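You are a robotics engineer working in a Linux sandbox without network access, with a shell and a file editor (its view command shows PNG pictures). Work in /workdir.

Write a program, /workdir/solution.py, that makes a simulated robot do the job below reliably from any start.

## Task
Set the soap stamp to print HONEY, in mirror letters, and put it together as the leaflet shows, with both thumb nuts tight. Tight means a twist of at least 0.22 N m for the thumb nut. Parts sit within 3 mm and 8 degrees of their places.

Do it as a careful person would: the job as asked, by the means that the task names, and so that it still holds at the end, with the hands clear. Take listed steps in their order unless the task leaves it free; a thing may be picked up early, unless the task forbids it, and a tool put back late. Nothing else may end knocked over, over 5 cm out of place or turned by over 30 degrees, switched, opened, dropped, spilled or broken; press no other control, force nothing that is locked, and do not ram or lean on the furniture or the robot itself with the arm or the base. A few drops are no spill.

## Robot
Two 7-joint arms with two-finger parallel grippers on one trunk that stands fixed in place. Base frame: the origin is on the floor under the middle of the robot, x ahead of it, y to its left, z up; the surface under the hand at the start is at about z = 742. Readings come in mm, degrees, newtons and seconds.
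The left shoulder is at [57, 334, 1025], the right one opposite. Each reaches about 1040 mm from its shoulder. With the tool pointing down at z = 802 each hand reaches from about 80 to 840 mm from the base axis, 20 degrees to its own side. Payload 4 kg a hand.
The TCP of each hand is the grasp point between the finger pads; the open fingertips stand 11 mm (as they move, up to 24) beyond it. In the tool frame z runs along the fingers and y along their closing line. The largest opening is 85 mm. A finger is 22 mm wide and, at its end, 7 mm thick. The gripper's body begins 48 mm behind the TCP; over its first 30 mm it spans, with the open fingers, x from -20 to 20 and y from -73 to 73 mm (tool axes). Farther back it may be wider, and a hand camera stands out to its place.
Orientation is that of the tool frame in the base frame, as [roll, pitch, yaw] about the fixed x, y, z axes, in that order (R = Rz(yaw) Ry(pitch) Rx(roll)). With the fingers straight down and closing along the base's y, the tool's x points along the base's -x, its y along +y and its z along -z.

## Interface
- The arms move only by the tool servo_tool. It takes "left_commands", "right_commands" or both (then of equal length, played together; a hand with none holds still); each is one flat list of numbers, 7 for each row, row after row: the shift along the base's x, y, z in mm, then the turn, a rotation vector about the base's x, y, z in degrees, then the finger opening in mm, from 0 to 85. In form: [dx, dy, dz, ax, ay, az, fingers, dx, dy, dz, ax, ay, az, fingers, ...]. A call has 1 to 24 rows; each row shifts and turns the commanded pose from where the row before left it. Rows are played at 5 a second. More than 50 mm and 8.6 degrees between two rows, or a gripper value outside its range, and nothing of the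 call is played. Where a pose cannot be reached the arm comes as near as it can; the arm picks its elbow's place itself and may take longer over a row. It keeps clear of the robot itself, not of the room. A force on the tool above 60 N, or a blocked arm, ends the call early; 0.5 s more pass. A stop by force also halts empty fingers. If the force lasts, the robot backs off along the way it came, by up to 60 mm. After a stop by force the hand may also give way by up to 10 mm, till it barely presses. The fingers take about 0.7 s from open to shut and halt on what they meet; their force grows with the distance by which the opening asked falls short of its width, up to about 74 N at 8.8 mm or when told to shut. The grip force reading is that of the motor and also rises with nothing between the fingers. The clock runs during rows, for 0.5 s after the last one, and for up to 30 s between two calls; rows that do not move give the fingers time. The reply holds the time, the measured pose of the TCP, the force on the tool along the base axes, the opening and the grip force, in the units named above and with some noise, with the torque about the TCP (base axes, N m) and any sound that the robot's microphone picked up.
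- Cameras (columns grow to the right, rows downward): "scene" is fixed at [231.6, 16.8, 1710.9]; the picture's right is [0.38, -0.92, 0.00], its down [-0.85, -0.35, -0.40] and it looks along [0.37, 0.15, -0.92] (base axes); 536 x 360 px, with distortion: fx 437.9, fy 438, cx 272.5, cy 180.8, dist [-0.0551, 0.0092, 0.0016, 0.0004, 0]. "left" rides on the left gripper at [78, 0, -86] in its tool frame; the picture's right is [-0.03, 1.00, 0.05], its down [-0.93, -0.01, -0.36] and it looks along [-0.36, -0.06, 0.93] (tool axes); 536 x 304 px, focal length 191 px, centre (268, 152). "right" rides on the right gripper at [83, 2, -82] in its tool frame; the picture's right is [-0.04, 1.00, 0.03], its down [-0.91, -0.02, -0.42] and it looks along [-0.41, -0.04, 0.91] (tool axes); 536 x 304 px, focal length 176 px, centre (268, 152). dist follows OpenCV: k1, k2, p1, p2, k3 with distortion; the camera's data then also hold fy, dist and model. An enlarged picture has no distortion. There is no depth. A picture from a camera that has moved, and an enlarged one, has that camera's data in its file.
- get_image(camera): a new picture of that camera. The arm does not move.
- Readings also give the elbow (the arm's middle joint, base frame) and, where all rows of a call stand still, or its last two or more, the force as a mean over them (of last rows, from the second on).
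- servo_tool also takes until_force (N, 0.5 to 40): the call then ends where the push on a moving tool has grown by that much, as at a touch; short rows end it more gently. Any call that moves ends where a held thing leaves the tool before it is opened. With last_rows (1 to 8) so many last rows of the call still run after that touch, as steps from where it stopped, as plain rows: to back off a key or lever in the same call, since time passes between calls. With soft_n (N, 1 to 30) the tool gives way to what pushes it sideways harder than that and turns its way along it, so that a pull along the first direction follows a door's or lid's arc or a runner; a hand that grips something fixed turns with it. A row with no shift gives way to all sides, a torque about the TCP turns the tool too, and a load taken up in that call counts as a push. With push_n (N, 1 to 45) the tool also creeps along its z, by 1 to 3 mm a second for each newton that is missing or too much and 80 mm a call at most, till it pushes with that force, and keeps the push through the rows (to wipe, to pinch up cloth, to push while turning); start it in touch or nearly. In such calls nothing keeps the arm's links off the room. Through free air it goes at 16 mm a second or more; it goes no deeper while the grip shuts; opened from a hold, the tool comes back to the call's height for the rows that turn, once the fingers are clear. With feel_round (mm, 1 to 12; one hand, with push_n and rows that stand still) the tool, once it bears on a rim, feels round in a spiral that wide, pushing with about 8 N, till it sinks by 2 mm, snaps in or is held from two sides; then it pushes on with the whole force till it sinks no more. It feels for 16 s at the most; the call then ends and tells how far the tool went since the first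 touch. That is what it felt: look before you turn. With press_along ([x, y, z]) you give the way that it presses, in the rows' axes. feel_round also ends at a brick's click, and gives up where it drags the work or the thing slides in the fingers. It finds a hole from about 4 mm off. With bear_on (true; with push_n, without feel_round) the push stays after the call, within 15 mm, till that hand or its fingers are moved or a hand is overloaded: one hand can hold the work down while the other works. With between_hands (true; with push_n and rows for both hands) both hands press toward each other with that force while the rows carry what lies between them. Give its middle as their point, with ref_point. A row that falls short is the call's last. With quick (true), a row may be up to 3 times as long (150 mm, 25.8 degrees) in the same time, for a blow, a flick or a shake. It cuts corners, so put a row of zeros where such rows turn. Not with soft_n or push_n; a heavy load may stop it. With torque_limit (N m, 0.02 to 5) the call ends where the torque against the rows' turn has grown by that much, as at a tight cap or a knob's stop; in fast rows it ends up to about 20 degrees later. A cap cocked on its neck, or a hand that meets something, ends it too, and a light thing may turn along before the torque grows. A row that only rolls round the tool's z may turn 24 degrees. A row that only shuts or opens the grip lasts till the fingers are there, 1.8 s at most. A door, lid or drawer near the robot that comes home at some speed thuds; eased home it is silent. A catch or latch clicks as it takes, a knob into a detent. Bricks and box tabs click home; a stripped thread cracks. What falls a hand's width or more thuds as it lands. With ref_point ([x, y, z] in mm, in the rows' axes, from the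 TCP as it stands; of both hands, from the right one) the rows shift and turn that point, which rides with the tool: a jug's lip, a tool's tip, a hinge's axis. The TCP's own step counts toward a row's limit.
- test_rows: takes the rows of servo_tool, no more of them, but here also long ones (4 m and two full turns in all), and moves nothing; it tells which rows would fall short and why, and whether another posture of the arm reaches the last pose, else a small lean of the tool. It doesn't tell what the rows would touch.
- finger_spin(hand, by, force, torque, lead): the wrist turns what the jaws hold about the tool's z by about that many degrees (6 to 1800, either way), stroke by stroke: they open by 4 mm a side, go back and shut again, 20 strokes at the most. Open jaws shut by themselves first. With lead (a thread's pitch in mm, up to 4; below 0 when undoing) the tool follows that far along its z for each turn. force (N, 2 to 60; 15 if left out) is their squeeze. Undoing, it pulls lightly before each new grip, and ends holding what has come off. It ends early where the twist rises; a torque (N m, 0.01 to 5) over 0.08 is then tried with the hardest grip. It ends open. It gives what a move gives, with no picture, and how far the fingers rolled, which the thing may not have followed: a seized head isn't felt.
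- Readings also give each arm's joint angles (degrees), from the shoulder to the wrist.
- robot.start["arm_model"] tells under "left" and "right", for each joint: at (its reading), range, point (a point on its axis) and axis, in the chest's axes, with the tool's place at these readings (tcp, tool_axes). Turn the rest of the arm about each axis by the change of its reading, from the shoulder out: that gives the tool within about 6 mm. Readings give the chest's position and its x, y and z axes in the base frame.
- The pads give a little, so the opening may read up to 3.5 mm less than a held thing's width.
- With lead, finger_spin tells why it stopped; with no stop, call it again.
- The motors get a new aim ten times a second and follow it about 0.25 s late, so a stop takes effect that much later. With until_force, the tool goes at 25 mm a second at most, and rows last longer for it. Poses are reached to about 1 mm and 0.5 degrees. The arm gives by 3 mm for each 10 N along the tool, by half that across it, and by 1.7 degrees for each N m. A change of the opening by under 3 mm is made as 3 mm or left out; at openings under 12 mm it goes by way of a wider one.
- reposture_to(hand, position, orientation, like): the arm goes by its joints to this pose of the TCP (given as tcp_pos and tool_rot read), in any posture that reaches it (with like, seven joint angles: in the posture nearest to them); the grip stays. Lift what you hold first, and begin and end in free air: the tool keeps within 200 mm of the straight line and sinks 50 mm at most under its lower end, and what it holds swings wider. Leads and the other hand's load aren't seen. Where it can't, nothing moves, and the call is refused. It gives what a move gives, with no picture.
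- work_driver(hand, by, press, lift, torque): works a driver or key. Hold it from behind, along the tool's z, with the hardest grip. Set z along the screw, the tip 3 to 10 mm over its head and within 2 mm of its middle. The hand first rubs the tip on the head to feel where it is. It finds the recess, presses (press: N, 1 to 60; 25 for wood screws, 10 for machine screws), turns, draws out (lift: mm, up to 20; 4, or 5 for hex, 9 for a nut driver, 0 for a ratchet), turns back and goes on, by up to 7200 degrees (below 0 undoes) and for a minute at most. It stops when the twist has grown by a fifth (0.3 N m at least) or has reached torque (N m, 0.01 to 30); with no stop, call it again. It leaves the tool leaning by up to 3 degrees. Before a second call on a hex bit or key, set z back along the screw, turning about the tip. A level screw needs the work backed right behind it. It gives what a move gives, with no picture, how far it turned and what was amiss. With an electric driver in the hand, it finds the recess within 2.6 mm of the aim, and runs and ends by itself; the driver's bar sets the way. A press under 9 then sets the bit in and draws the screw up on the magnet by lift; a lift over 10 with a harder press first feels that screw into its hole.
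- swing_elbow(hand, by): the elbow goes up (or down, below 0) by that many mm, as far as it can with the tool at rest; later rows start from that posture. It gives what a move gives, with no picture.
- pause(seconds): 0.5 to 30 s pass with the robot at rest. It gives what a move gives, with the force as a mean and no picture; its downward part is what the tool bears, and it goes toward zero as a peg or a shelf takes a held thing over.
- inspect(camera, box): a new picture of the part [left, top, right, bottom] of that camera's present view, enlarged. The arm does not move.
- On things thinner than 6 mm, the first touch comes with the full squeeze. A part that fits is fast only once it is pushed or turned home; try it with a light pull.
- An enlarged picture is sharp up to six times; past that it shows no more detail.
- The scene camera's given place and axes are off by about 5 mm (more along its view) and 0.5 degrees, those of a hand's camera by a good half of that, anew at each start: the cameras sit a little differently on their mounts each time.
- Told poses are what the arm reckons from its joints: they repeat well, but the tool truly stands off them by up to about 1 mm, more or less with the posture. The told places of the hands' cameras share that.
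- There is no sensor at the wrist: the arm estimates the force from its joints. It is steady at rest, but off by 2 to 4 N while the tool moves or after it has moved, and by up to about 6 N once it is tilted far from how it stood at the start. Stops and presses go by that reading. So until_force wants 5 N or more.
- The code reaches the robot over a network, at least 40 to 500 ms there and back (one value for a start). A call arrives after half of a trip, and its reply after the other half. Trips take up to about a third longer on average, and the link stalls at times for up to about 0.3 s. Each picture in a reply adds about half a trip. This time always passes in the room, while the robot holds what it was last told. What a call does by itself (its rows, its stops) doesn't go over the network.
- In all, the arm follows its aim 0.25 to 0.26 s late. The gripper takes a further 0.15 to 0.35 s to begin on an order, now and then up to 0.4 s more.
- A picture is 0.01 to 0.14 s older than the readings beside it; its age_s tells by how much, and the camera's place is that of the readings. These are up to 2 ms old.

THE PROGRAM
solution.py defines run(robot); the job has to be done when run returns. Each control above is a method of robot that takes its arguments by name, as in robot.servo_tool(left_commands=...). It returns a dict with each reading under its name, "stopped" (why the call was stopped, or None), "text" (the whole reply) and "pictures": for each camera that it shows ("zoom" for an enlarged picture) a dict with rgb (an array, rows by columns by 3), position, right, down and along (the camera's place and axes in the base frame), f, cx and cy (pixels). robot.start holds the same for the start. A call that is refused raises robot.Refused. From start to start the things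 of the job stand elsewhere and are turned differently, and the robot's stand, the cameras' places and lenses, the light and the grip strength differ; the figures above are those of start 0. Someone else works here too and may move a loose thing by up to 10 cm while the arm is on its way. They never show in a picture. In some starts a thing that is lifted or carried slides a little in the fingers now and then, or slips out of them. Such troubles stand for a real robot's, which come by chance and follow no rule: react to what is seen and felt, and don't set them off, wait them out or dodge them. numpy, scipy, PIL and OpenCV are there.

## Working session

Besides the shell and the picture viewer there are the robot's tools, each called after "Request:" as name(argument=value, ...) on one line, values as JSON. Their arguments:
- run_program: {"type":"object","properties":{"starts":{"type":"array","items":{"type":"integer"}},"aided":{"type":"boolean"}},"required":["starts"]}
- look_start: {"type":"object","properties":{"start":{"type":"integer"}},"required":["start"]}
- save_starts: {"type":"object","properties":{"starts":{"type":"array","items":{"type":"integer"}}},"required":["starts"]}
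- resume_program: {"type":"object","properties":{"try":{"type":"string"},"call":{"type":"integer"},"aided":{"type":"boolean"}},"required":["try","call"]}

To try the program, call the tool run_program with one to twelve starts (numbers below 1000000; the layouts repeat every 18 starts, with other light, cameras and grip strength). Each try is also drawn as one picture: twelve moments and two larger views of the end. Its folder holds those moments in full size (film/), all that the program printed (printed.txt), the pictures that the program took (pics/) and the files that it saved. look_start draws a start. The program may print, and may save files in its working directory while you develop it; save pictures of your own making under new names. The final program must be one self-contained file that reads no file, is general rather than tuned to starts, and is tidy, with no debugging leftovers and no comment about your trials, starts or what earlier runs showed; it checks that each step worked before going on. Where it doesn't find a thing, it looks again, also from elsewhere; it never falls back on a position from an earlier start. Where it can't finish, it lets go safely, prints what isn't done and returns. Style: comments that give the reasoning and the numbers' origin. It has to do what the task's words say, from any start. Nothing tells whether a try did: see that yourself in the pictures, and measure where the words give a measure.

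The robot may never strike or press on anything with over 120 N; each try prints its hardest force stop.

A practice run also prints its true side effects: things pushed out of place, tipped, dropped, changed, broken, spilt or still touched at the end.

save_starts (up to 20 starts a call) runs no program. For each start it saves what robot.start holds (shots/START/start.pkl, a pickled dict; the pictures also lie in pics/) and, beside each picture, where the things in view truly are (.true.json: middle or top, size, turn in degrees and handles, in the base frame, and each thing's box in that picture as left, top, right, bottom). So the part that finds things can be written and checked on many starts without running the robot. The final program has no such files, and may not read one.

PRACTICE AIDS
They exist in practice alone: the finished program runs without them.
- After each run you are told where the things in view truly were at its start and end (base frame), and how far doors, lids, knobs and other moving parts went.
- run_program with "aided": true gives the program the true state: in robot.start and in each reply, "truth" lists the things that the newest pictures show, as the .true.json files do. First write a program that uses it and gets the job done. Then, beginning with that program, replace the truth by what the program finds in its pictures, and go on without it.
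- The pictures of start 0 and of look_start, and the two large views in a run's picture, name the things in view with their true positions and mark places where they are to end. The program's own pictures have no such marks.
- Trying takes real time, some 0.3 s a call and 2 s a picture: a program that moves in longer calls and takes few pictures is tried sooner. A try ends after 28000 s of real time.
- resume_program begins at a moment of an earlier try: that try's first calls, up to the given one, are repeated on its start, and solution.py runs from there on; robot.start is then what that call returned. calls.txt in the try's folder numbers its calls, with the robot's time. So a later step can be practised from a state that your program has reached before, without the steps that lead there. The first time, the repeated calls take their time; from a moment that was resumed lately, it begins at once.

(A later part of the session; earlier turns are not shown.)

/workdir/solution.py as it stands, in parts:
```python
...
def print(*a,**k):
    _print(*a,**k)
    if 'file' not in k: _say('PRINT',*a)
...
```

View /workdir/runs/049_start85/film.png

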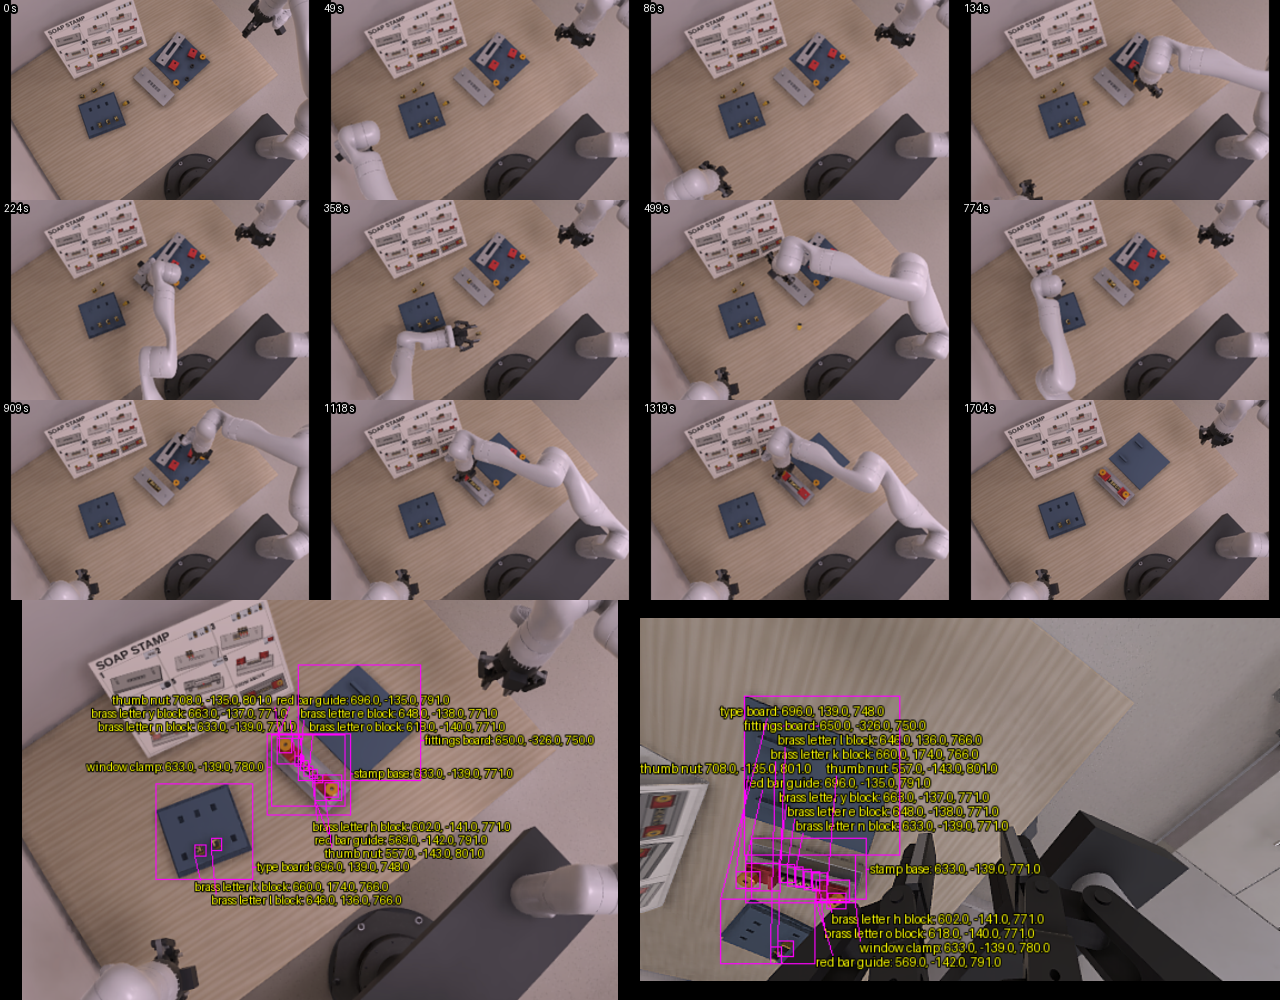

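```bash
cd /workdir && cat src/20_shapes.py src/40_finding.py
```

```text
# ---------------------------------------------------------------------------
# Shapes. All measures were taken from enlarged pictures, for a base 200 mm
# long; the kit's actual size is one common factor, found anew on the base.
# ---------------------------------------------------------------------------

COLOURS = 6
BLACK, BRASS, RED, BLUE, GREY, NOT_WOOD = range(COLOURS)


def ring(x, radius, z, corners=24):
    a = np.arange(corners) * 2 * np.pi / corners
    return np.c_[x + radius * np.cos(a), radius * np.sin(a), np.full(corners, z)]


def oblong(x, half_x, half_y, z):
    return np.array([[-1, -1, 0], [1, -1, 0], [1, 1, 0], [-1, 1, 0]]) * [half_x, half_y, 0] + [x, 0, z]


def box(xs, ys, zs, chamfer=0):
    """Corners of a box; a single number n stands for the span from -n to n."""
    corners = np.array(list(itertools.product(*[(-s, s) if np.isscalar(s) else s for s in (xs, ys, zs)])))
    inward = np.sign(corners.mean(0) - corners) * chamfer
    return np.unique(np.vstack([corners + inward * (1 - axis) for axis in (X, Y, Z)]), axis=0)


def drum(x, radius, bottom, top, chamfer=0, corners=24):
    levels = {(radius - chamfer, bottom), (radius, bottom + chamfer), (radius, top - chamfer), (radius - chamfer, top)}
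    return np.vstack([ring(x, r, z, corners) for r, z in sorted(levels)])


def dotted(a, b, spacing):
    count = max(1, round(norm(b - a) / spacing))
    return a + np.outer((np.arange(count) + 0.5) / count, b - a)


class Shape:
    """Convex solids (colour, corners) and marks (polygons, such as the rims of holes).

    edges: rows of point, direction and the normals of the two faces that meet there.
    skin: rows of point and normal, evenly spread over the solids; colours goes with it.
    """

    def __init__(self, solids, marks=(), spacing=1.5):
        self.corners = np.vstack([corners for _, corners in solids])
        self.middle = (self.corners.min(0) + self.corners.max(0)) / 2
        self.radius = norm(self.corners - self.middle, axis=1).max()
        self.planes, edges, skin = [], [], {}
        for colour, corners in solids:
            hull = ConvexHull(corners)
            normals = hull.equations[:, :3]
            self.planes.append(np.unique(hull.equations.round(5), axis=0))
            for i, triangle in enumerate([] if colour is None else corners[hull.simplices]):
                for k, j in enumerate(hull.neighbors[i]):
                    a, b = np.delete(triangle, k, axis=0)
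                    if j > i and normals[i] @ normals[j] < 0.999:
                        edges += [(p, unit(b - a), normals[i], normals[j]) for p in dotted(a, b, spacing)]
                for end in dotted(*triangle[1:], spacing):
                    for p in dotted(triangle[0], end, spacing):
                        skin[tuple(p // (2 * spacing))] = (p, normals[i]), colour
        for mark in marks:
            for a, b in zip(mark, np.roll(mark, 1, axis=0)):
                edges += [(p, unit(b - a), Z, -Z) for p in dotted(a, b, spacing)]
        self.edges = np.array(edges)
        self.skin, self.colours = map(np.array, zip(*skin.values()))


STUD_X, STUD_TOP, STUD_WIDTH, POCKET_PITCH, BASE_TOP = 74, 60, 7.8, 15, 20
STUD_TIPS = [ring(x, 3, STUD_TOP) for x in (-STUD_X, STUD_X)]
STUDS = [(GREY, np.r_[drum(tip[:, 0].mean(), STUD_WIDTH / 2, BASE_TOP - 2, STUD_TOP - 2), tip]) for tip in STUD_TIPS]
POCKETS = [oblong(i * POCKET_PITCH, 6.25 - c, 8.25 - c, BASE_TOP - c) for i in range(-2, 3) for c in (0, 1)]
BASE = Shape([(GREY, box(100, 40, (0, BASE_TOP), 1))] + STUDS, POCKETS, 2)
BASE_DETAILS = Shape(STUDS, POCKETS + STUD_TIPS, 1.2)  # truer to fit than the outline, whose chamfer is hard to see
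BLOCK = Shape([(BRASS, box(5, 7, (0, 9), 0.5)), (BRASS, box(7, 11, (8, 21), 0.8)),
               (BLACK, box(6.5, 8, (20, 33), 0.5)), (None, box(5.2, 6.9, (32, 35)))],
              [oblong(0, 6.5, 8, 21), oblong(0, 6.2, 7.7, 33)])
SPACER = Shape([(BLACK, drum(0, 10, 0, 13, 0.5))], [ring(0, 5, z) for z in (0, 13)])
CLAMP = Shape([(GREY, box(95, 25, (0, 6), 0.5))]
              + [(GREY, box((46 * i, 90 * i), (18.3 * j, 24.6 * j), (5, 11), 0.5)) for i in (-1, 1) for j in (-1, 1)],
              [mark for z in (0, 6) for mark in (oblong(0, 38.9, 9.5, z), ring(-STUD_X, 5, z), ring(STUD_X, 5, z))], 2)
GUIDE = Shape([(RED, box((-36, 12), 18, (0, 11.5), 0.5)), (RED, box((-36, -30), 18, (0, 20), 0.5))],
              [ring(0, 5, z) for z in (0, 11.5)]
              + [np.array([(-30, -17.5, 11.5), (-30, 17.5, 11.5), (-30, 17.5, 19.7), (-30, -17.5, 19.7)])])
NUT_WIDTH = 29  # across its flats
NUT = Shape([(BRASS, drum(0, 15, 5, 16, 0.5, corners=12)), (BRASS, drum(0, 9, 0, 6))],
            [ring(0, 4.3, z) for z in (0, 16)])
FITTINGS_BOARD = Shape([(BLUE, box(105, 110.5, (0, 8)))]
                       + [(BLUE, box((50 * i, 59 * i), (28, 85), (7, 20))) for i in (-1, 1)], spacing=4)
TYPE_BOARD = Shape([(BLUE, box(90, 85, (0, 8))), (BLUE, box(86, 77, (7, 16)))], spacing=4)
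LEAFLET = Shape([(NOT_WOOD, carry(pose(Z * 4, Y * -60), box((0, 308), 215, (-4, 0)))),
                 (None, box((2, 205), 212, (0, 2)))], spacing=8)


# Centre lines of the mirrored letters, as seen from above with the block's y pointing up the page.
# On the block they span 8 x 11.4 mm, and the strokes are 2.6 mm wide.
STROKES = {
    "H": [[(-1, -1), (-1, 1)], [(1, -1), (1, 1)], [(-1, 0), (1, 0)]],
    "O": [[(np.cos(a), np.sin(a)) for a in np.linspace(0, 2 * np.pi, 17)]],
    "N": [[(1, -1), (1, 1), (-1, -1), (-1, 1)]],
    "E": [[(-1, 1), (1, 1), (1, -1), (-1, -1)], [(1, 0), (-0.6, 0)]],
    "Y": [[(-1, 1), (0, 0), (1, 1)], [(0, 0), (0, -1)]],
    "K": [[(1, -1), (1, 1)], [(-1, 1), (1, 0), (-1, -1)]],
    "L": [[(1, 1), (1, -1), (-1, -1)]],
}


def strokes(letter):
    return [pair for line in STROKES[letter]
            for pair in itertools.pairwise(np.array([(4 * x, 5.7 * y, 35) for x, y in line]))]


def from_strokes(letter, points):
    """How far each point is from the letter's centre lines."""
    ink = np.vstack([dotted(a, b, 0.3) for a, b in strokes(letter)])
    return distance.cdist(points[:, :2], ink[:, :2]).min(1)


@functools.cache
def lettered_edges(letter):
    sides = np.array([(p + side * np.cross(Z, unit(b - a)), unit(b - a), Z, -Z)
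                      for a, b in strokes(letter) for p in dotted(a, b, 1.5) for side in (-1.3, 1.3)])
    return np.r_[BLOCK.edges, sides[from_strokes(letter, sides[:, 0]) > 1.2]]


class Thing:
    """A shape at a pose."""

    def __init__(self, shape, T, size=1.0):
        self.shape, self.T, self.size = shape, T, size
        self.letter, self.score = None, 0.0

    def moved(self, T):
        other = copy.copy(self)
        other.T = T
        return other

    def edges(self):
        return lettered_edges(self.letter) if self.letter else self.shape.edges

    def placing(self):
        return self.T * [self.size, self.size, self.size, 1]

    def at(self, local):
        """The pose of a frame that is given in the shape's own measures."""
        return pose(carry(self.placing(), local[:3, 3]) - carry(self.T, local[:3, 3])) @ self.T @ local

    def corners(self):
        return carry(self.placing(), self.shape.corners)

    def middle(self):
        return carry(self.placing(), self.shape.middle)

    def bottom(self):
        return self.corners()[:, 2].min()

    def gap(self, points):
        """About how far each point lies outside the thing (below 0: inside)."""
        local = carry(inv(self.placing()), points)
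        return np.min([(local @ p[:, :3].T + p[:, 3]).max(-1) for p in self.shape.planes], axis=0) * self.size

    def struck(self, points, eye):
        """Where the eye's line to each point first meets the thing: from 0 (at the point, or nowhere) to 1."""
        back = inv(self.placing())
        points, eye = carry(back, points), carry(back, eye)
        first = np.zeros(len(points))
        for p in self.shape.planes:
            closing = p[:, :3] @ (eye - points).T + 1e-9
            crossing = -(p[:, :3] @ points.T + p[:, 3:] + 0.05) / closing
            enters = np.where(closing < 0, crossing, 0).max(0, initial=0)
            leaves = np.where(closing > 0, crossing, 1).min(0, initial=1)
            first = np.maximum(first, leaves * (enters < leaves))
        return first

    def hides(self, points, eye):
        return self.struck(points, eye) > 0


def pad_layer(inner, outer):
    """A slice of the finger pad: 21.8 x 37.4 mm, the tip's corners rounded by 4.7."""
    bow = [(6.21 + 4.7 * np.cos(a), 4.7 * np.sin(a) - 4.7) for a in np.linspace(0, np.pi / 2, 6)]
    return np.array([(side * x, y, z) for x, z in bow + [(10.91, -37.35)] for side in (-1, 1) for y in (inner, outer)])


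# A finger's origin is at the tip of its gripping face; its y points outward.
PAD = Shape([(BLACK, pad_layer(-0.08, 1.49)), (GREY, pad_layer(0, 6.55))], spacing=1.2)
KNUCKLE = Shape([(BLACK, box(7.5, (6, 13.5), (-40, -6))), (BLACK, box(15, (2, 22), (-50, -36))),
                 (BLACK, box(20, (2, 33), (-62, -44)))], spacing=3)
PALM = Shape([(BLACK, box(20, 68, (-100, -48))), (BLACK, drum(0, 38, -170, -99, corners=12)),
              (BLACK, box((-55, -30), 16, (-118, -80))), (GREY, box((0, 78), 44, (-161, -137))),
              (BLACK, box((58, 102), 20, (-116, -77), 6)), (GREY, drum(0, 48, -350, -170, corners=12))], spacing=6)
# All that a hand sweeps as it turns about its fingertips, and 15 mm more.
SWEEP = Shape([(BLACK, drum(0, 120, -200, -85)), (BLACK, drum(0, 85, -390, -55))], spacing=50)


def fingertip(opening):
    """How far the tips stand beyond the TCP: each finger swings on a link 57.5 mm long."""
    return np.sqrt(57.49 ** 2 - (opening / 2 - 5.7) ** 2) - 33.4


def fingers(shape, T, opening):
    return [Thing(shape, T @ turned(Z * turn) @ pose([0, opening / 2, fingertip(opening)])) for turn in (0, 180)]


# ---------------------------------------------------------------------------
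# Finding the things on the table
# ---------------------------------------------------------------------------

# ups: which of the shape's directions may point up when it lies at rest.
# period: the turn about its own z after which it looks the same.
Kind = collections.namedtuple("Kind", "name period ups")
KINDS = {
    CLAMP: Kind("window clamp", 180, [Z]),
    BLOCK: Kind("letter block", 180, [Z, X, Y, -Z]),
    SPACER: Kind("spacer", 15, [Z, X]),
    GUIDE: Kind("bar guide", 360, [Z, Y, -Y, X, -Z - 0.2 * X]),
    NUT: Kind("thumb nut", 30, [Z, -Z, X + 0.268 * Y, Z + 0.7 * X]),
}
SURE = 0.42  # true matches mostly have a likeness of 0.45 to 0.75, false ones under 0.3
CHART_X, CHART_Y = np.arange(270, 970, 2), np.arange(-600, 680, 2)  # all of the table that a hand can get at


def named(part):
    return f"{KINDS[part.shape].name} {part.letter or ''}".strip()


@functools.cache
def glyph(letter, turn):
    """The letter's picture at 4 pixels a mm."""
    xs, ys = around(5.5, 0.25), around(7, 0.25)
    apart = from_strokes(letter, grid(xs, ys)).reshape(len(xs), len(ys))
    return np.float32(np.rot90(ramp(apart, 1.7, 0.9), turn // 90))


def read_letter(block, views, others):
    """The block with its letter named and its y axis up that letter; unchanged if no picture shows it clearly."""
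    xs, ys = around(6.75, 0.25), around(8.25, 0.25)
    points = carry(block.placing(), grid(xs, ys, [34.7]))
    choices = [(letter, turn) for letter in STROKES for turn in ((0,) if letter in "HON" else (0, 180))]
    total, weight = np.zeros(len(choices)), 0.01
    for view in views:
        facing = unit(view.eye() - points.mean(0)) @ block.T[:3, 2]
        if facing > 0.3 and view.shows(points, others).mean() > 0.9:
            face = sample(view.image, view.project(points).reshape(len(xs), len(ys), 2))[..., 0] / GRADES
            total += [facing ** 3 * cv2.matchTemplate(face, glyph(*c), cv2.TM_CCOEFF_NORMED).max() for c in choices]
            weight += facing ** 3
    second, best = np.sort(total / weight)[-2:]
    if best < 0.65 or best - second < 0.12:  # H and N, the most alike, score about 0.2 apart
        return block
    letter, turn = choices[total.argmax()]
    block = block.moved(block.T @ turned(Z * turn))
    block.letter = letter
    return block


def resting(shape, size, up, yaw, spot):
    """The shape with its direction `up` pointing up, its middle over the spot and its lowest corner level with it."""
    thing = Thing(shape, turned(Z * yaw) @ inv(frame((0, 0, 0), X if abs(unit(up) @ Z) > 0.5 else Z, up)), size)
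    return thing.moved(pose(spot - np.r_[thing.middle()[:2], thing.corners()[:, 2].min()]) @ thing.T)


def facing(thing, direction, period=180):
    """The thing turned by whole periods, so that its y axis points as nearly as can be in that direction."""
    return max((thing.moved(thing.T @ turned(Z * turn)) for turn in range(0, 360, period)),
               key=lambda other: other.T[:3, 1] @ direction)


def levelled(thing):
    """A fit tilts by up to 4 degrees where a part in fact lies flat."""
    up = max(np.r_[thing.T[:3, :3].T, -thing.T[:3, :3].T], key=lambda axis: axis[2])
    return nudged(thing, np.r_[0, 0, 0, np.degrees(np.cross(up, Z)), 0]) if angle(up, Z) < 5 else thing


def measure_palette(views, table):
    """The tints of the table (most of what is seen) and of the blue boards (the coldest few percent)."""
    points = grid(CHART_X[40:240:4], CHART_Y[::4], [table])
    seen = [sample(view.image, view.project(points)[None])[0, view.shows(points)] for view in views]
    warmth, redness = tints(np.vstack(seen) / GRADES)
    return [float(np.percentile(*pick)) for pick in ((warmth, 60), (redness, 60), (warmth, 3))]


def draw_charts(views, height, known=()):
    """Plans of the table at that height, 2 mm a cell: of each colour, less the known parts, and of the bare wood."""
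    points = grid(CHART_X, CHART_Y, [height])
    total, weight = np.zeros((COLOURS, len(points))), np.full(len(points), 0.02)
    for view in views:
        shown = view.shows(points)
        column, row = np.int32(view.project(points[shown]) / 2).T
        steep = unit(view.eye() - points[shown])[:, 2] ** 8  # steep views count most
        colours = view.cues(2)[:COLOURS, row, column] % UNSEEN * view.beside(points[shown], known)
        total[:, shown] += steep * colours / 100
        weight[shown] += steep
    charts = (total / weight).reshape(COLOURS, len(CHART_X), -1)
    wood = (charts[NOT_WOOD] < 0.45) & (weight.reshape(len(CHART_X), -1) > 0.06)
    patches = ndimage.label(ndimage.binary_opening(wood, iterations=2))[0]
    top = np.argwhere(patches == 1 + np.bincount(patches.ravel())[1:].argmax())
    top = cv2.fillConvexPoly(np.zeros(wood.shape), cv2.convexHull(np.int32(top[:, ::-1])), 1)
    return charts * cv2.erode(top, np.ones((15, 15))), wood * top


def peaks(chart, apart, least):
    """Cells of the chart's highest spots, highest first."""
    chart = chart.copy()
    while chart.max() > least:
        i, j = np.unravel_index(chart.argmax(), chart.shape)
        yield i, j
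        chart[np.hypot(CHART_X[:, None] - CHART_X[i], CHART_Y - CHART_Y[j]) < apart] = 0


def nearest_views(views, point, count):
    return sorted(views, key=lambda v: -v.shows(point + ring(0, 20, 0, 6)).mean() / norm(v.eye() - point) ** 2)[:count]


def best_fit(guesses, views, others, **freedom):
    """Fits each guess and returns the best, with its score set. It also counts how many edges a fit accounts for."""
    fitted = [fit(guess, views, others, **freedom) for guess in guesses]
    for thing in fitted:
        thing.score = likeness(thing, views, others, 1 + thing.shape.radius / 150)[0]
    return max(fitted, key=lambda thing: thing.score ** 2 * sum(len(view.outline(thing)[0]) for view in views))


def taken(spot, others):
    return any(other.hides(spot[None], spot + 400 * Z)[0] for other in others)


def find_large(shape, charts, views, others, sizes, levels):
    """The best match for a large thing, sought where its footprint fits the chart of its colour."""
    def match_about(x, y, turns):
        spot = np.array([x, y, levels[0]])
        near = nearest_views(views, spot, max(6, int(shape.radius / 23)))
        guesses = [Thing(shape, pose(spot, Z * turn), size) for turn in turns for size in sizes]
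        return best_fit(search(guesses, near, others, 1.4 * step, shifts)[:3], near, others,
                        reaches=(6, 4, 3, 2, 1.5, 1), size=0.03 * (len(sizes) > 1))

    chart = charts[shape.colours[0]]
    if shape.colours[0] != GREY:  # a board goes on under what lies on it, and the leaflet between its pictures
        chart = ndimage.grey_closing(chart, 35)
    yaws, merits = np.zeros((2, *chart.shape))
    for yaw in range(-90, 90, 3):
        corners = carry(turned(Z * yaw), shape.corners)[:, 1::-1] * np.mean(sizes) / 2
        half = int(abs(corners).max()) + 9
        inside = cv2.fillConvexPoly(np.zeros((2 * half + 1,) * 2), cv2.convexHull(np.int32(corners + half + 0.5)), 1)
        rim = cv2.dilate(inside, cv2.getStructuringElement(cv2.MORPH_ELLIPSE, (15, 15))) - inside
        kernel = inside / inside.sum() - 0.7 * rim / rim.sum()
        match = cv2.filter2D(chart, -1, kernel, borderType=cv2.BORDER_REPLICATE)
        yaws[match > merits], merits = yaw, np.maximum(merits, match)
    step = 1 + shape.radius / 70
    shifts = grid(*[around(shape.radius / 4, step)] * 2, np.subtract(levels, levels[0]))
    best = Thing(shape, pose())
    for i, j in itertools.islice(peaks(merits, 110, 0.01), 12):
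        akin = [other for other in others if shape.colours[0] in (other.shape.colours[0], NOT_WOOD)]
        if taken(np.array([CHART_X[i], CHART_Y[j], levels[0]]), akin):
            continue
        rough = match_about(CHART_X[i], CHART_Y[j], yaws[i, j] + [-3, 0, 3, 90])
        again = match_about(*rough.T[:2, 3], [heading(rough.T[:, 0])])  # at the exact turn, the size shows better
        best = max(best, rough, again, key=lambda thing: thing.score)
        if best.score > (SURE if shape.radius < 150 else 0.25):  # nothing else is as large as those
            break
    return best


def spots_of(shape, charts, height):
    """Where the charts show a patch of the shape's colours."""
    chart = ndimage.gaussian_filter(charts[np.unique(shape.colours)].sum(0), shape.radius / 8)
    return [np.array([CHART_X[i], CHART_Y[j], height]) for i, j in peaks(chart, 8 + 0.7 * shape.radius, 0.35)]


def postures(shape, size, ups, spot):
    return [resting(shape, size, up, yaw, spot) for up in ups
            for yaw in range(0, 360 if up[:2].any() else KINDS[shape].period, 15)]


def identify(guesses, views, others):
    """The best fit of the guesses. A letter that reads clearly bears a block out, however deep it stands in a slot."""
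    near = nearest_views(views, guesses[0].middle(), 4)
    part = levelled(best_fit(guesses, near, others, tilt=5))
    read = read_letter(part, views, others) if part.shape is BLOCK else part
    read.score += 0.15 * (read is not part)
    return read


def second_opinion(part, views, others):
    """The part, or the same one lying another way if the views clearly speak for that."""
    guesses = postures(part.shape, part.size, KINDS[part.shape].ups, np.r_[part.middle()[:2], part.bottom()])
    guesses = search(guesses, views, others, 1.5, grid(around(6, 1.5), around(6, 1.5), [0]))
    rival = best_fit(guesses[:3], views, others, rise=0)
    return rival if rival.score > part.score + 0.12 else part


def match_lying(shape, size, spot, views, others):
    """The best match for a part that lies flat about that spot of the table, or on a board there."""
    step, reach = 1 + shape.radius / 25, 4 + 0.4 * shape.radius
    levels = [0, 8, 16] if any(other.gap(spot + 10 * Z) < 20 for other in others) else [0, 8]
    if all(taken(point, others) for point in spot + ring(0, reach, 0, 4)):
        levels.remove(0)
    shifts = grid(around(reach, step), around(reach, step), np.multiply(levels, size))
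    guesses = postures(shape, size, KINDS[shape].ups, spot)
    return identify(search(guesses, nearest_views(views, spot, 3), [], step, shifts)[:4], views, others)


def match_leaning(shape, size, spot, views, others):
    """The best match for a part that has its middle about the spot and is turned any way at all."""
    step, reach = 1.5 + shape.radius / 20, 4 + 0.3 * shape.radius
    ups = [up for up in grid(*[around(2, 1)] * 3) if abs(up).max() == 2 and heading(up) % 360 < KINDS[shape].period]
    guesses = [guess.moved(pose(spot - guess.middle()) @ guess.T) for guess in postures(shape, size, ups, spot)]
    near = nearest_views(views, spot, 3)
    guesses = search(guesses, near, [], step, grid(around(reach, step), around(reach, step), around(10, step)))
    for turn, count in ((8, 12), (4, 4)):
        step *= 0.75
        guesses = [nudged(guess, np.r_[0, 0, 0, change, 0]) for guess in guesses[:count]
                   for change in grid(*[around(turn, turn)] * 3)]
        guesses = search(guesses, near, others, step, grid(*[around(2 * step, step)] * 3))
    return identify(guesses[:4], views, others)


def find_parts(wanted, goal, expected, views, fixed, table):
    """The loose parts; wanted counts them by shape, and goal is the next one as it would sit in its seat.

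    They are sought where they are expected, then lying flat anywhere, and
    those of the goal's shape also leaning on something, or askew in the seat.
    """
    def missing(shape):
        return wanted[shape] > sum(part.shape is shape for part in found)

    def known():
        return [thing for thing in fixed + found if thing.shape.radius < 50 or thing.shape is LEAFLET]

    def accept(least):
        for part in sorted(matches, key=lambda t: -t.score):
            rivals = [] if part.shape is CLAMP else known()
            if part.score > least and missing(part.shape) and all(other.gap(part.middle()) > 3 for other in rivals):
                found.append(part)

    def likely_spots():
        for height in table + np.array([16, 36, 56]):
            yield from spots_of(goal.shape, draw_charts(views, height, known())[0], height)[:4]
        yield goal.middle()

    found, matches, size = [], [], goal.size
    for part in expected + [goal]:
        nearby = search([part], nearest_views(views, part.middle(), 4), fixed, 1.5,
                        grid(around(4.5, 1.5), around(4.5, 1.5), around(9, 1.5)))
        matches.append(identify([part] + nearby, views, fixed))
    accept(SURE)
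    for shape in filter(missing, wanted):
        charts, others = draw_charts(views, table + 16, known())[0], fixed + found
        if shape is CLAMP:
            matches.append(find_large(CLAMP, charts, views, others, [size], table + np.array([0, 8, 20]) * size))
        else:
            matches += [match_lying(shape, size, spot, views, others) for spot in spots_of(shape, charts, table)]
        accept(SURE)
    for spot in itertools.takewhile(lambda _: missing(goal.shape), likely_spots()):
        matches.append(match_leaning(goal.shape, size, spot, views, fixed + found))
        accept(SURE + 0.1)  # among so many turns, a wrong one may come out fairly well
    accept(0.15)
    return found
```

```bash
cd /workdir && cat src/*.py > solution.py && python - <<'E'
import ast,re,collections
s=open('solution.py').read();t=ast.parse(s)
words=collections.Counter(re.findall(r'\w+',s))
names=[n.name for n in ast.walk(t) if isinstance(n,(ast.FunctionDef,ast.ClassDef))]+[n.id for n in ast.walk(t) if isinstance(n,ast.Name) and isinstance(n.ctx,ast.Store)]+[a.asname or a.name for n in ast.walk(t) if isinstance(n,(ast.Import,ast.ImportFrom)) for a in n.names]
print('used once:',sorted({n for n in names if words[n]<2}))
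print(len(s.splitlines()),'lines; longest',max(map(len,s.splitlines())))
E
grep -n -i -E "truth|open\(|pickle|debug|trial|earlier|todo|print\(|\bstarts? [0-9]|\bruns?\b" solution.py | cut -c1-150
```

```text
used once: []
1767 lines; longest 120
6:more. Each nut is run down and tightened until the wrist feels the twist; where
424:        run = self.pixels(carry(placing, points + directions)) - self.pixels(carry(placing, points))
425:        slants = COLOURS + np.round(np.arctan2(run[:, 1], run[:, 0]) / np.pi * DIRECTIONS).astype(int) % DIRECTIONS
1396:# Places in the base's frame, in the leaflet's order. Mirrored, the word runs from right to left.
1659:        """Runs the nut down until it is snug, and nips it up. Tells whether it got tight with the stamp at rest."""
1673:            raise Setback("the thumb nut does not run home")
1752:                print(f"Looking again: {setback}.")
1756:def run(robot):
1764:        print(f"The hands are not clear: {setback}.")
1767:    print(f"Not done: {', '.join(missing)}." if missing else "The stamp is set to HONEY and both nuts are tight.")
```

Request:
run_program(starts=[94,95,96,97,98,99])

```text
start 94: the program ran to its end; ended at 1763 s after 1082 calls; force stops 0; side effects: none; picture: runs/050_start94/film.png
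truly, at the start (base frame, mm): stamp base middle [575.0, 112.0, 775.0], turned 146.0 degrees; brass letter h block middle [763.0, 365.0, 763.0], turned -7.0 degrees; brass letter o block middle [731.0, 230.0, 763.0], turned 61.0 degrees; brass letter n block middle [618.0, 238.0, 763.0], turned -113.0 degrees; brass letter e block middle [684.0, 242.0, 763.0], turned -62.0 degrees; brass letter y block middle [744.0, 315.0, 763.0], turned -56.0 degrees; window clamp middle [652.0, -172.0, 772.0], turned 76.0 degrees; black spacer middle [504.0, -121.0, 761.0], turned 94.0 degrees; red bar guide middle [585.0, -98.0, 764.0], turned -135.0 degrees; black spacer middle [618.0, -15.0, 753.0], turned -44.0 degrees; red bar guide middle [569.0, -186.0, 764.0], turned 140.0 degrees; thumb nut middle [520.0, -65.0, 762.0], turned -119.0 degrees; thumb nut middle [552.0, -238.0, 762.0], turned -82.0 degrees; fittings board middle [600.0, -149.0, 757.0], turned -97.0 degrees; brass letter l block middle [592.0, 400.0, 771.0], turned 27.0 degrees; type board middle [629.0, 371.0, 754.0], turned -153.0 degrees
truly, at the end (base frame, mm): stamp base middle [575.0, 112.0, 775.0], turned 146.0 degrees; brass letter h block middle [599.0, 96.0, 776.0], turned -34.0 degrees; brass letter o block middle [587.0, 104.0, 776.0], turned -34.0 degrees; brass letter n block middle [575.0, 112.0, 776.0], turned 146.0 degrees; brass letter e block middle [563.0, 120.0, 776.0], turned -34.0 degrees; brass letter y block middle [551.0, 128.0, 776.0], turned -34.0 degrees; window clamp middle [575.0, 112.0, 784.0], turned -34.0 degrees; black spacer middle [634.0, 72.0, 773.0], turned 114.0 degrees; red bar guide middle [624.0, 79.0, 794.0], turned -34.0 degrees; black spacer middle [515.0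, 151.0, 773.0], turned -31.0 degrees; red bar guide middle [526.0, 145.0, 794.0], turned 147.0 degrees; thumb nut middle [634.0, 73.0, 804.0], turned 53.0 degrees; thumb nut middle [516.0, 151.0, 804.0], turned -9.0 degrees; brass letter l block middle [592.0, 400.0, 771.0], turned 27.0 degrees; brass letter k block middle [626.0, 418.0, 771.0], turned -153.0 degrees; type board middle [629.0, 371.0, 754.0], turned -153.0 degrees
Looking again: the thumb nut has slipped out of the fingers.
The stamp is set to HONEY and both nuts are tight.

start 95: the program ran to its end; ended at 1782 s after 1093 calls; force stops 0; side effects: none; picture: runs/050_start95/film.png
truly, at the start (base frame, mm): stamp base middle [650.0, 107.0, 770.0], turned -151.0 degrees; brass letter h block middle [752.0, 211.0, 758.0], turned -94.0 degrees; brass letter o block middle [722.0, 360.0, 758.0], turned 137.0 degrees; brass letter n block middle [630.0, 209.0, 758.0], turned 95.0 degrees; brass letter e block middle [573.0, 355.0, 766.0], turned 103.0 degrees; brass letter y block middle [748.0, 305.0, 758.0], turned -16.0 degrees; window clamp middle [757.0, -185.0, 765.0], turned 96.0 degrees; black spacer middle [622.0, -156.0, 755.0], turned -62.0 degrees; red bar guide middle [695.0, -164.0, 759.0], turned -73.0 degrees; black spacer middle [786.0, -28.0, 748.0], turned -113.0 degrees; red bar guide middle [689.0, -241.0, 759.0], turned 38.0 degrees; thumb nut middle [653.0, -43.0, 749.0], turned -93.0 degrees; thumb nut middle [616.0, -228.0, 757.0], turned 95.0 degrees; brass letter l block middle [590.0, 281.0, 766.0], turned 103.0 degrees; brass letter k block middle [581.0, 318.0, 766.0], turned -77.0 degrees; type board middle [628.0, 309.0, 749.0], turned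 -77.0 degrees
truly, at the end (base frame, mm): stamp base middle [650.0, 108.0, 770.0], turned -150.0 degrees; brass letter h block middle [625.0, 93.0, 771.0], turned 30.0 degrees; brass letter o block middle [637.0, 100.0, 771.0], turned -150.0 degrees; brass letter n block middle [650.0, 108.0, 771.0], turned -151.0 degrees; brass letter e block middle [662.0, 115.0, 771.0], turned -150.0 degrees; brass letter y block middle [675.0, 122.0, 771.0], turned -150.0 degrees; window clamp middle [650.0, 108.0, 779.0], turned 30.0 degrees; black spacer middle [588.0, 72.0, 768.0], turned -46.0 degrees; red bar guide middle [599.0, 79.0, 789.0], turned -150.0 degrees; black spacer middle [711.0, 143.0, 768.0], turned -113.0 degrees; red bar guide middle [701.0, 137.0, 789.0], turned 30.0 degrees; thumb nut middle [711.0, 143.0, 799.0], turned -37.0 degrees; thumb nut middle [588.0, 73.0, 799.0], turned 134.0 degrees; brass letter k block middle [581.0, 318.0, 766.0], turned -77.0 degrees; brass letter l block middle [590.0, 281.0, 766.0], turned 103.0 degrees; type board middle [628.0, 309.0, 749.0], turned -77.0 degrees
Looking again: the fingers did not close squarely on the bar guide.
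The stamp is set to HONEY and both nuts are tight.

start 96: the program ran to its end; ended at 1604 s after 1266 calls; force stops 0; side effects: none; picture: runs/050_start96/film.png
truly, at the start (base frame, mm): stamp base middle [624.0, 67.0, 773.0], turned 129.0 degrees; brass letter h block middle [762.0, 269.0, 760.0], turned 15.0 degrees; brass letter o block middle [732.0, 184.0, 760.0], turned -149.0 degrees; brass letter n block middle [769.0, 188.0, 760.0], turned 175.0 degrees; brass letter e block middle [571.0, 193.0, 760.0], turned 60.0 degrees; brass letter y block middle [683.0, 296.0, 768.0], turned -77.0 degrees; window clamp middle [707.0, -213.0, 770.0], turned 87.0 degrees; black spacer middle [640.0, -96.0, 758.0], turned 74.0 degrees; red bar guide middle [636.0, -158.0, 761.0], turned -10.0 degrees; black spacer middle [545.0, -188.0, 758.0], turned 3.0 degrees; red bar guide middle [627.0, -217.0, 761.0], turned 127.0 degrees; thumb nut middle [591.0, -89.0, 759.0], turned -146.0 degrees; thumb nut middle [541.0, -128.0, 759.0], turned 138.0 degrees; brass letter l block middle [607.0, 259.0, 768.0], turned 103.0 degrees; brass letter k block middle [598.0, 297.0, 768.0], turned -77.0 degrees; type board middle [645.0, 288.0, 751.0], turned -77.0 degrees
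truly, at the end (base frame, mm): stamp base middle [624.0, 67.0, 773.0], turned 129.0 degrees; brass letter h block middle [643.0, 44.0, 773.0], turned -52.0 degrees; brass letter o block middle [634.0, 55.0, 773.0], turned 128.0 degrees; brass letter n block middle [624.0, 67.0, 773.0], turned -51.0 degrees; brass letter e block middle [615.0, 78.0, 773.0], turned -51.0 degrees; brass letter y block middle [606.0, 90.0, 773.0], turned -52.0 degrees; window clamp middle [624.0, 67.0, 782.0], turned 129.0 degrees; black spacer middle [580.0, 123.0, 770.0], turned 79.0 degrees; red bar guide middle [586.0, 114.0, 792.0], turned 129.0 degrees; black spacer middle [670.0, 10.0, 770.0], turned 8.0 degrees; red bar guide middle [662.0, 19.0, 792.0], turned -52.0 degrees; thumb nut middle [669.0, 10.0, 801.0], turned -133.0 degrees; thumb nut middle [580.0, 123.0, 801.0], turned 162.0 degrees; brass letter k block middle [598.0, 297.0, 768.0], turned -77.0 degrees; brass letter l block middle [607.0, 259.0, 768.0], turned 103.0 degrees; type board middle [645.0, 288.0, 751.0], turned -77.0 degrees
Looking again: the letter block N has slipped out of the fingers.
Looking again: the bar guide has slipped out of the fingers.
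The stamp is set to HONEY and both nuts are tight.

start 97: the program ran to its end; ended at 1837 s after 1147 calls; force stops 0; side effects: none; picture: runs/050_start97/film.png
truly, at the start (base frame, mm): stamp base middle [584.0, 107.0, 775.0], turned 12.0 degrees; brass letter h block middle [638.0, 292.0, 770.0], turned 78.0 degrees; brass letter o block middle [717.0, 205.0, 751.0], turned 178.0 degrees; brass letter n block middle [565.0, 199.0, 762.0], turned -179.0 degrees; brass letter e block middle [735.0, 319.0, 751.0], turned 125.0 degrees; brass letter y block middle [646.0, 333.0, 770.0], turned -102.0 degrees; window clamp middle [693.0, -165.0, 768.0], turned 92.0 degrees; black spacer middle [541.0, -157.0, 758.0], turned 4.0 degrees; red bar guide middle [614.0, -128.0, 761.0], turned 32.0 degrees; black spacer middle [568.0, -204.0, 758.0], turned 51.0 degrees; red bar guide middle [621.0, -248.0, 761.0], turned -108.0 degrees; thumb nut middle [545.0, -98.0, 759.0], turned -18.0 degrees; thumb nut middle [456.0, -260.0, 752.0], turned -55.0 degrees; brass letter l block middle [547.0, 290.0, 770.0], turned 78.0 degrees; brass letter k block middle [556.0, 330.0, 770.0], turned -102.0 degrees; type board middle [597.0, 300.0, 752.0], turned -102.0 degrees
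truly, at the end (base frame, mm): stamp base middle [584.0, 107.0, 775.0], turned 12.0 degrees; brass letter h block middle [553.0, 101.0, 775.0], turned 12.0 degrees; brass letter o block middle [568.0, 104.0, 775.0], turned 12.0 degrees; brass letter n block middle [584.0, 107.0, 775.0], turned -168.0 degrees; brass letter e block middle [599.0, 110.0, 775.0], turned -168.0 degrees; brass letter y block middle [614.0, 113.0, 775.0], turned -168.0 degrees; window clamp middle [584.0, 107.0, 784.0], turned 12.0 degrees; black spacer middle [509.0, 92.0, 772.0], turned 25.0 degrees; red bar guide middle [521.0, 94.0, 795.0], turned -168.0 degrees; black spacer middle [659.0, 123.0, 772.0], turned 62.0 degrees; red bar guide middle [647.0, 120.0, 795.0], turned 12.0 degrees; thumb nut middle [659.0, 123.0, 806.0], turned -125.0 degrees; thumb nut middle [508.0, 91.0, 806.0], turned -152.0 degrees; brass letter k block middle [556.0, 330.0, 770.0], turned -102.0 degrees; brass letter l block middle [547.0, 290.0, 770.0], turned 78.0 degrees; type board middle [597.0, 300.0, 752.0], turned -102.0 degrees
Looking again: the letter block H has slipped out of the fingers.
The stamp is set to HONEY and both nuts are tight.

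start 98: the program ran to its end; ended at 1663 s after 917 calls; force stops 0; side effects: none; picture: runs/050_start98/film.png
truly, at the start (base frame, mm): stamp base middle [618.0, 147.0, 768.0], turned -31.0 degrees; brass letter h block middle [690.0, 396.0, 764.0], turned 89.0 degrees; brass letter o block middle [760.0, 400.0, 756.0], turned -160.0 degrees; brass letter n block middle [760.0, 329.0, 746.0], turned 4.0 degrees; brass letter e block middle [575.0, 370.0, 764.0], turned 2.0 degrees; brass letter y block middle [777.0, 354.0, 756.0], turned -26.0 degrees; window clamp middle [699.0, -121.0, 766.0], turned 97.0 degrees; black spacer middle [554.0, -114.0, 754.0], turned 51.0 degrees; red bar guide middle [620.0, -79.0, 758.0], turned 40.0 degrees; black spacer middle [712.0, 9.0, 746.0], turned -106.0 degrees; red bar guide middle [636.0, -166.0, 758.0], turned 89.0 degrees; thumb nut middle [598.0, 4.0, 747.0], turned 53.0 degrees; thumb nut middle [573.0, -266.0, 756.0], turned 66.0 degrees; brass letter l block middle [609.0, 341.0, 764.0], turned 89.0 degrees; brass letter k block middle [609.0, 379.0, 764.0], turned -91.0 degrees; type board middle [651.0, 359.0, 747.0], turned -91.0 degrees
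truly, at the end (base frame, mm): stamp base middle [617.0, 147.0, 768.0], turned -31.0 degrees; brass letter h block middle [641.0, 132.0, 768.0], turned 149.0 degrees; brass letter o block middle [629.0, 139.0, 768.0], turned 149.0 degrees; brass letter n block middle [617.0, 147.0, 768.0], turned 149.0 degrees; brass letter e block middle [605.0, 154.0, 768.0], turned -31.0 degrees; brass letter y block middle [593.0, 161.0, 768.0], turned -31.0 degrees; window clamp middle [618.0, 147.0, 777.0], turned 149.0 degrees; black spacer middle [677.0, 110.0, 765.0], turned 62.0 degrees; red bar guide middle [567.0, 177.0, 786.0], turned 150.0 degrees; black spacer middle [558.0, 183.0, 765.0], turned -108.0 degrees; red bar guide middle [667.0, 116.0, 786.0], turned -31.0 degrees; thumb nut middle [558.0, 183.0, 796.0], turned 26.0 degrees; thumb nut middle [677.0, 111.0, 796.0], turned 117.0 degrees; brass letter k block middle [609.0, 379.0, 764.0], turned -91.0 degrees; brass letter l block middle [609.0, 341.0, 764.0], turned 89.0 degrees; type board middle [651.0, 359.0, 747.0], turned -91.0 degrees
The stamp is set to HONEY and both nuts are tight.

start 99: the program ran to its end; ended at 1626 s after 995 calls; force stops 0; side effects: none; picture: runs/050_start99/film.png
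truly, at the start (base frame, mm): stamp base middle [579.0, 57.0, 774.0], turned -174.0 degrees; brass letter h block middle [486.0, 399.0, 750.0], turned -166.0 degrees; brass letter o block middle [610.0, 221.0, 761.0], turned 126.0 degrees; brass letter n block middle [527.0, 232.0, 761.0], turned 60.0 degrees; brass letter e block middle [725.0, 362.0, 750.0], turned 14.0 degrees; brass letter y block middle [525.0, 256.0, 755.0], turned 102.0 degrees; window clamp middle [675.0, -97.0, 767.0], turned 88.0 degrees; black spacer middle [500.0, -124.0, 757.0], turned -147.0 degrees; red bar guide middle [576.0, -88.0, 761.0], turned -169.0 degrees; black spacer middle [586.0, -44.0, 757.0], turned 57.0 degrees; red bar guide middle [581.0, -172.0, 761.0], turned -18.0 degrees; thumb nut middle [501.0, -73.0, 758.0], turned 123.0 degrees; thumb nut middle [522.0, -236.0, 758.0], turned -97.0 degrees; brass letter l block middle [571.0, 305.0, 769.0], turned 101.0 degrees; fittings board middle [602.0, -129.0, 752.0], turned -77.0 degrees; brass letter k block middle [563.0, 346.0, 769.0], turned -79.0 degrees
truly, at the end (base frame, mm): stamp base middle [579.0, 57.0, 774.0], turned -174.0 degrees; brass letter h block middle [548.0, 54.0, 774.0], turned -174.0 degrees; brass letter o block middle [564.0, 56.0, 774.0], turned -174.0 degrees; brass letter n block middle [579.0, 57.0, 774.0], turned 6.0 degrees; brass letter e block middle [594.0, 59.0, 774.0], turned -174.0 degrees; brass letter y block middle [610.0, 61.0, 774.0], turned -175.0 degrees; window clamp middle [579.0, 57.0, 784.0], turned 6.0 degrees; black spacer middle [656.0, 66.0, 771.0], turned -113.0 degrees; red bar guide middle [515.0, 51.0, 795.0], turned -174.0 degrees; black spacer middle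 [502.0, 49.0, 771.0], turned 37.0 degrees; red bar guide middle [643.0, 64.0, 795.0], turned 5.0 degrees; thumb nut middle [656.0, 65.0, 805.0], turned 119.0 degrees; thumb nut middle [502.0, 49.0, 805.0], turned -85.0 degrees; brass letter k block middle [563.0, 346.0, 769.0], turned -79.0 degrees; brass letter l block middle [571.0, 305.0, 769.0], turned 101.0 degrees; type board middle [614.0, 335.0, 751.0], turned -79.0 degrees
The stamp is set to HONEY and both nuts are tight.
```

```bash
cd /workdir && rm -rf runs/*/pics; cmp solution.py keep/solution_049.py && echo unchanged
```

```text
unchanged
```

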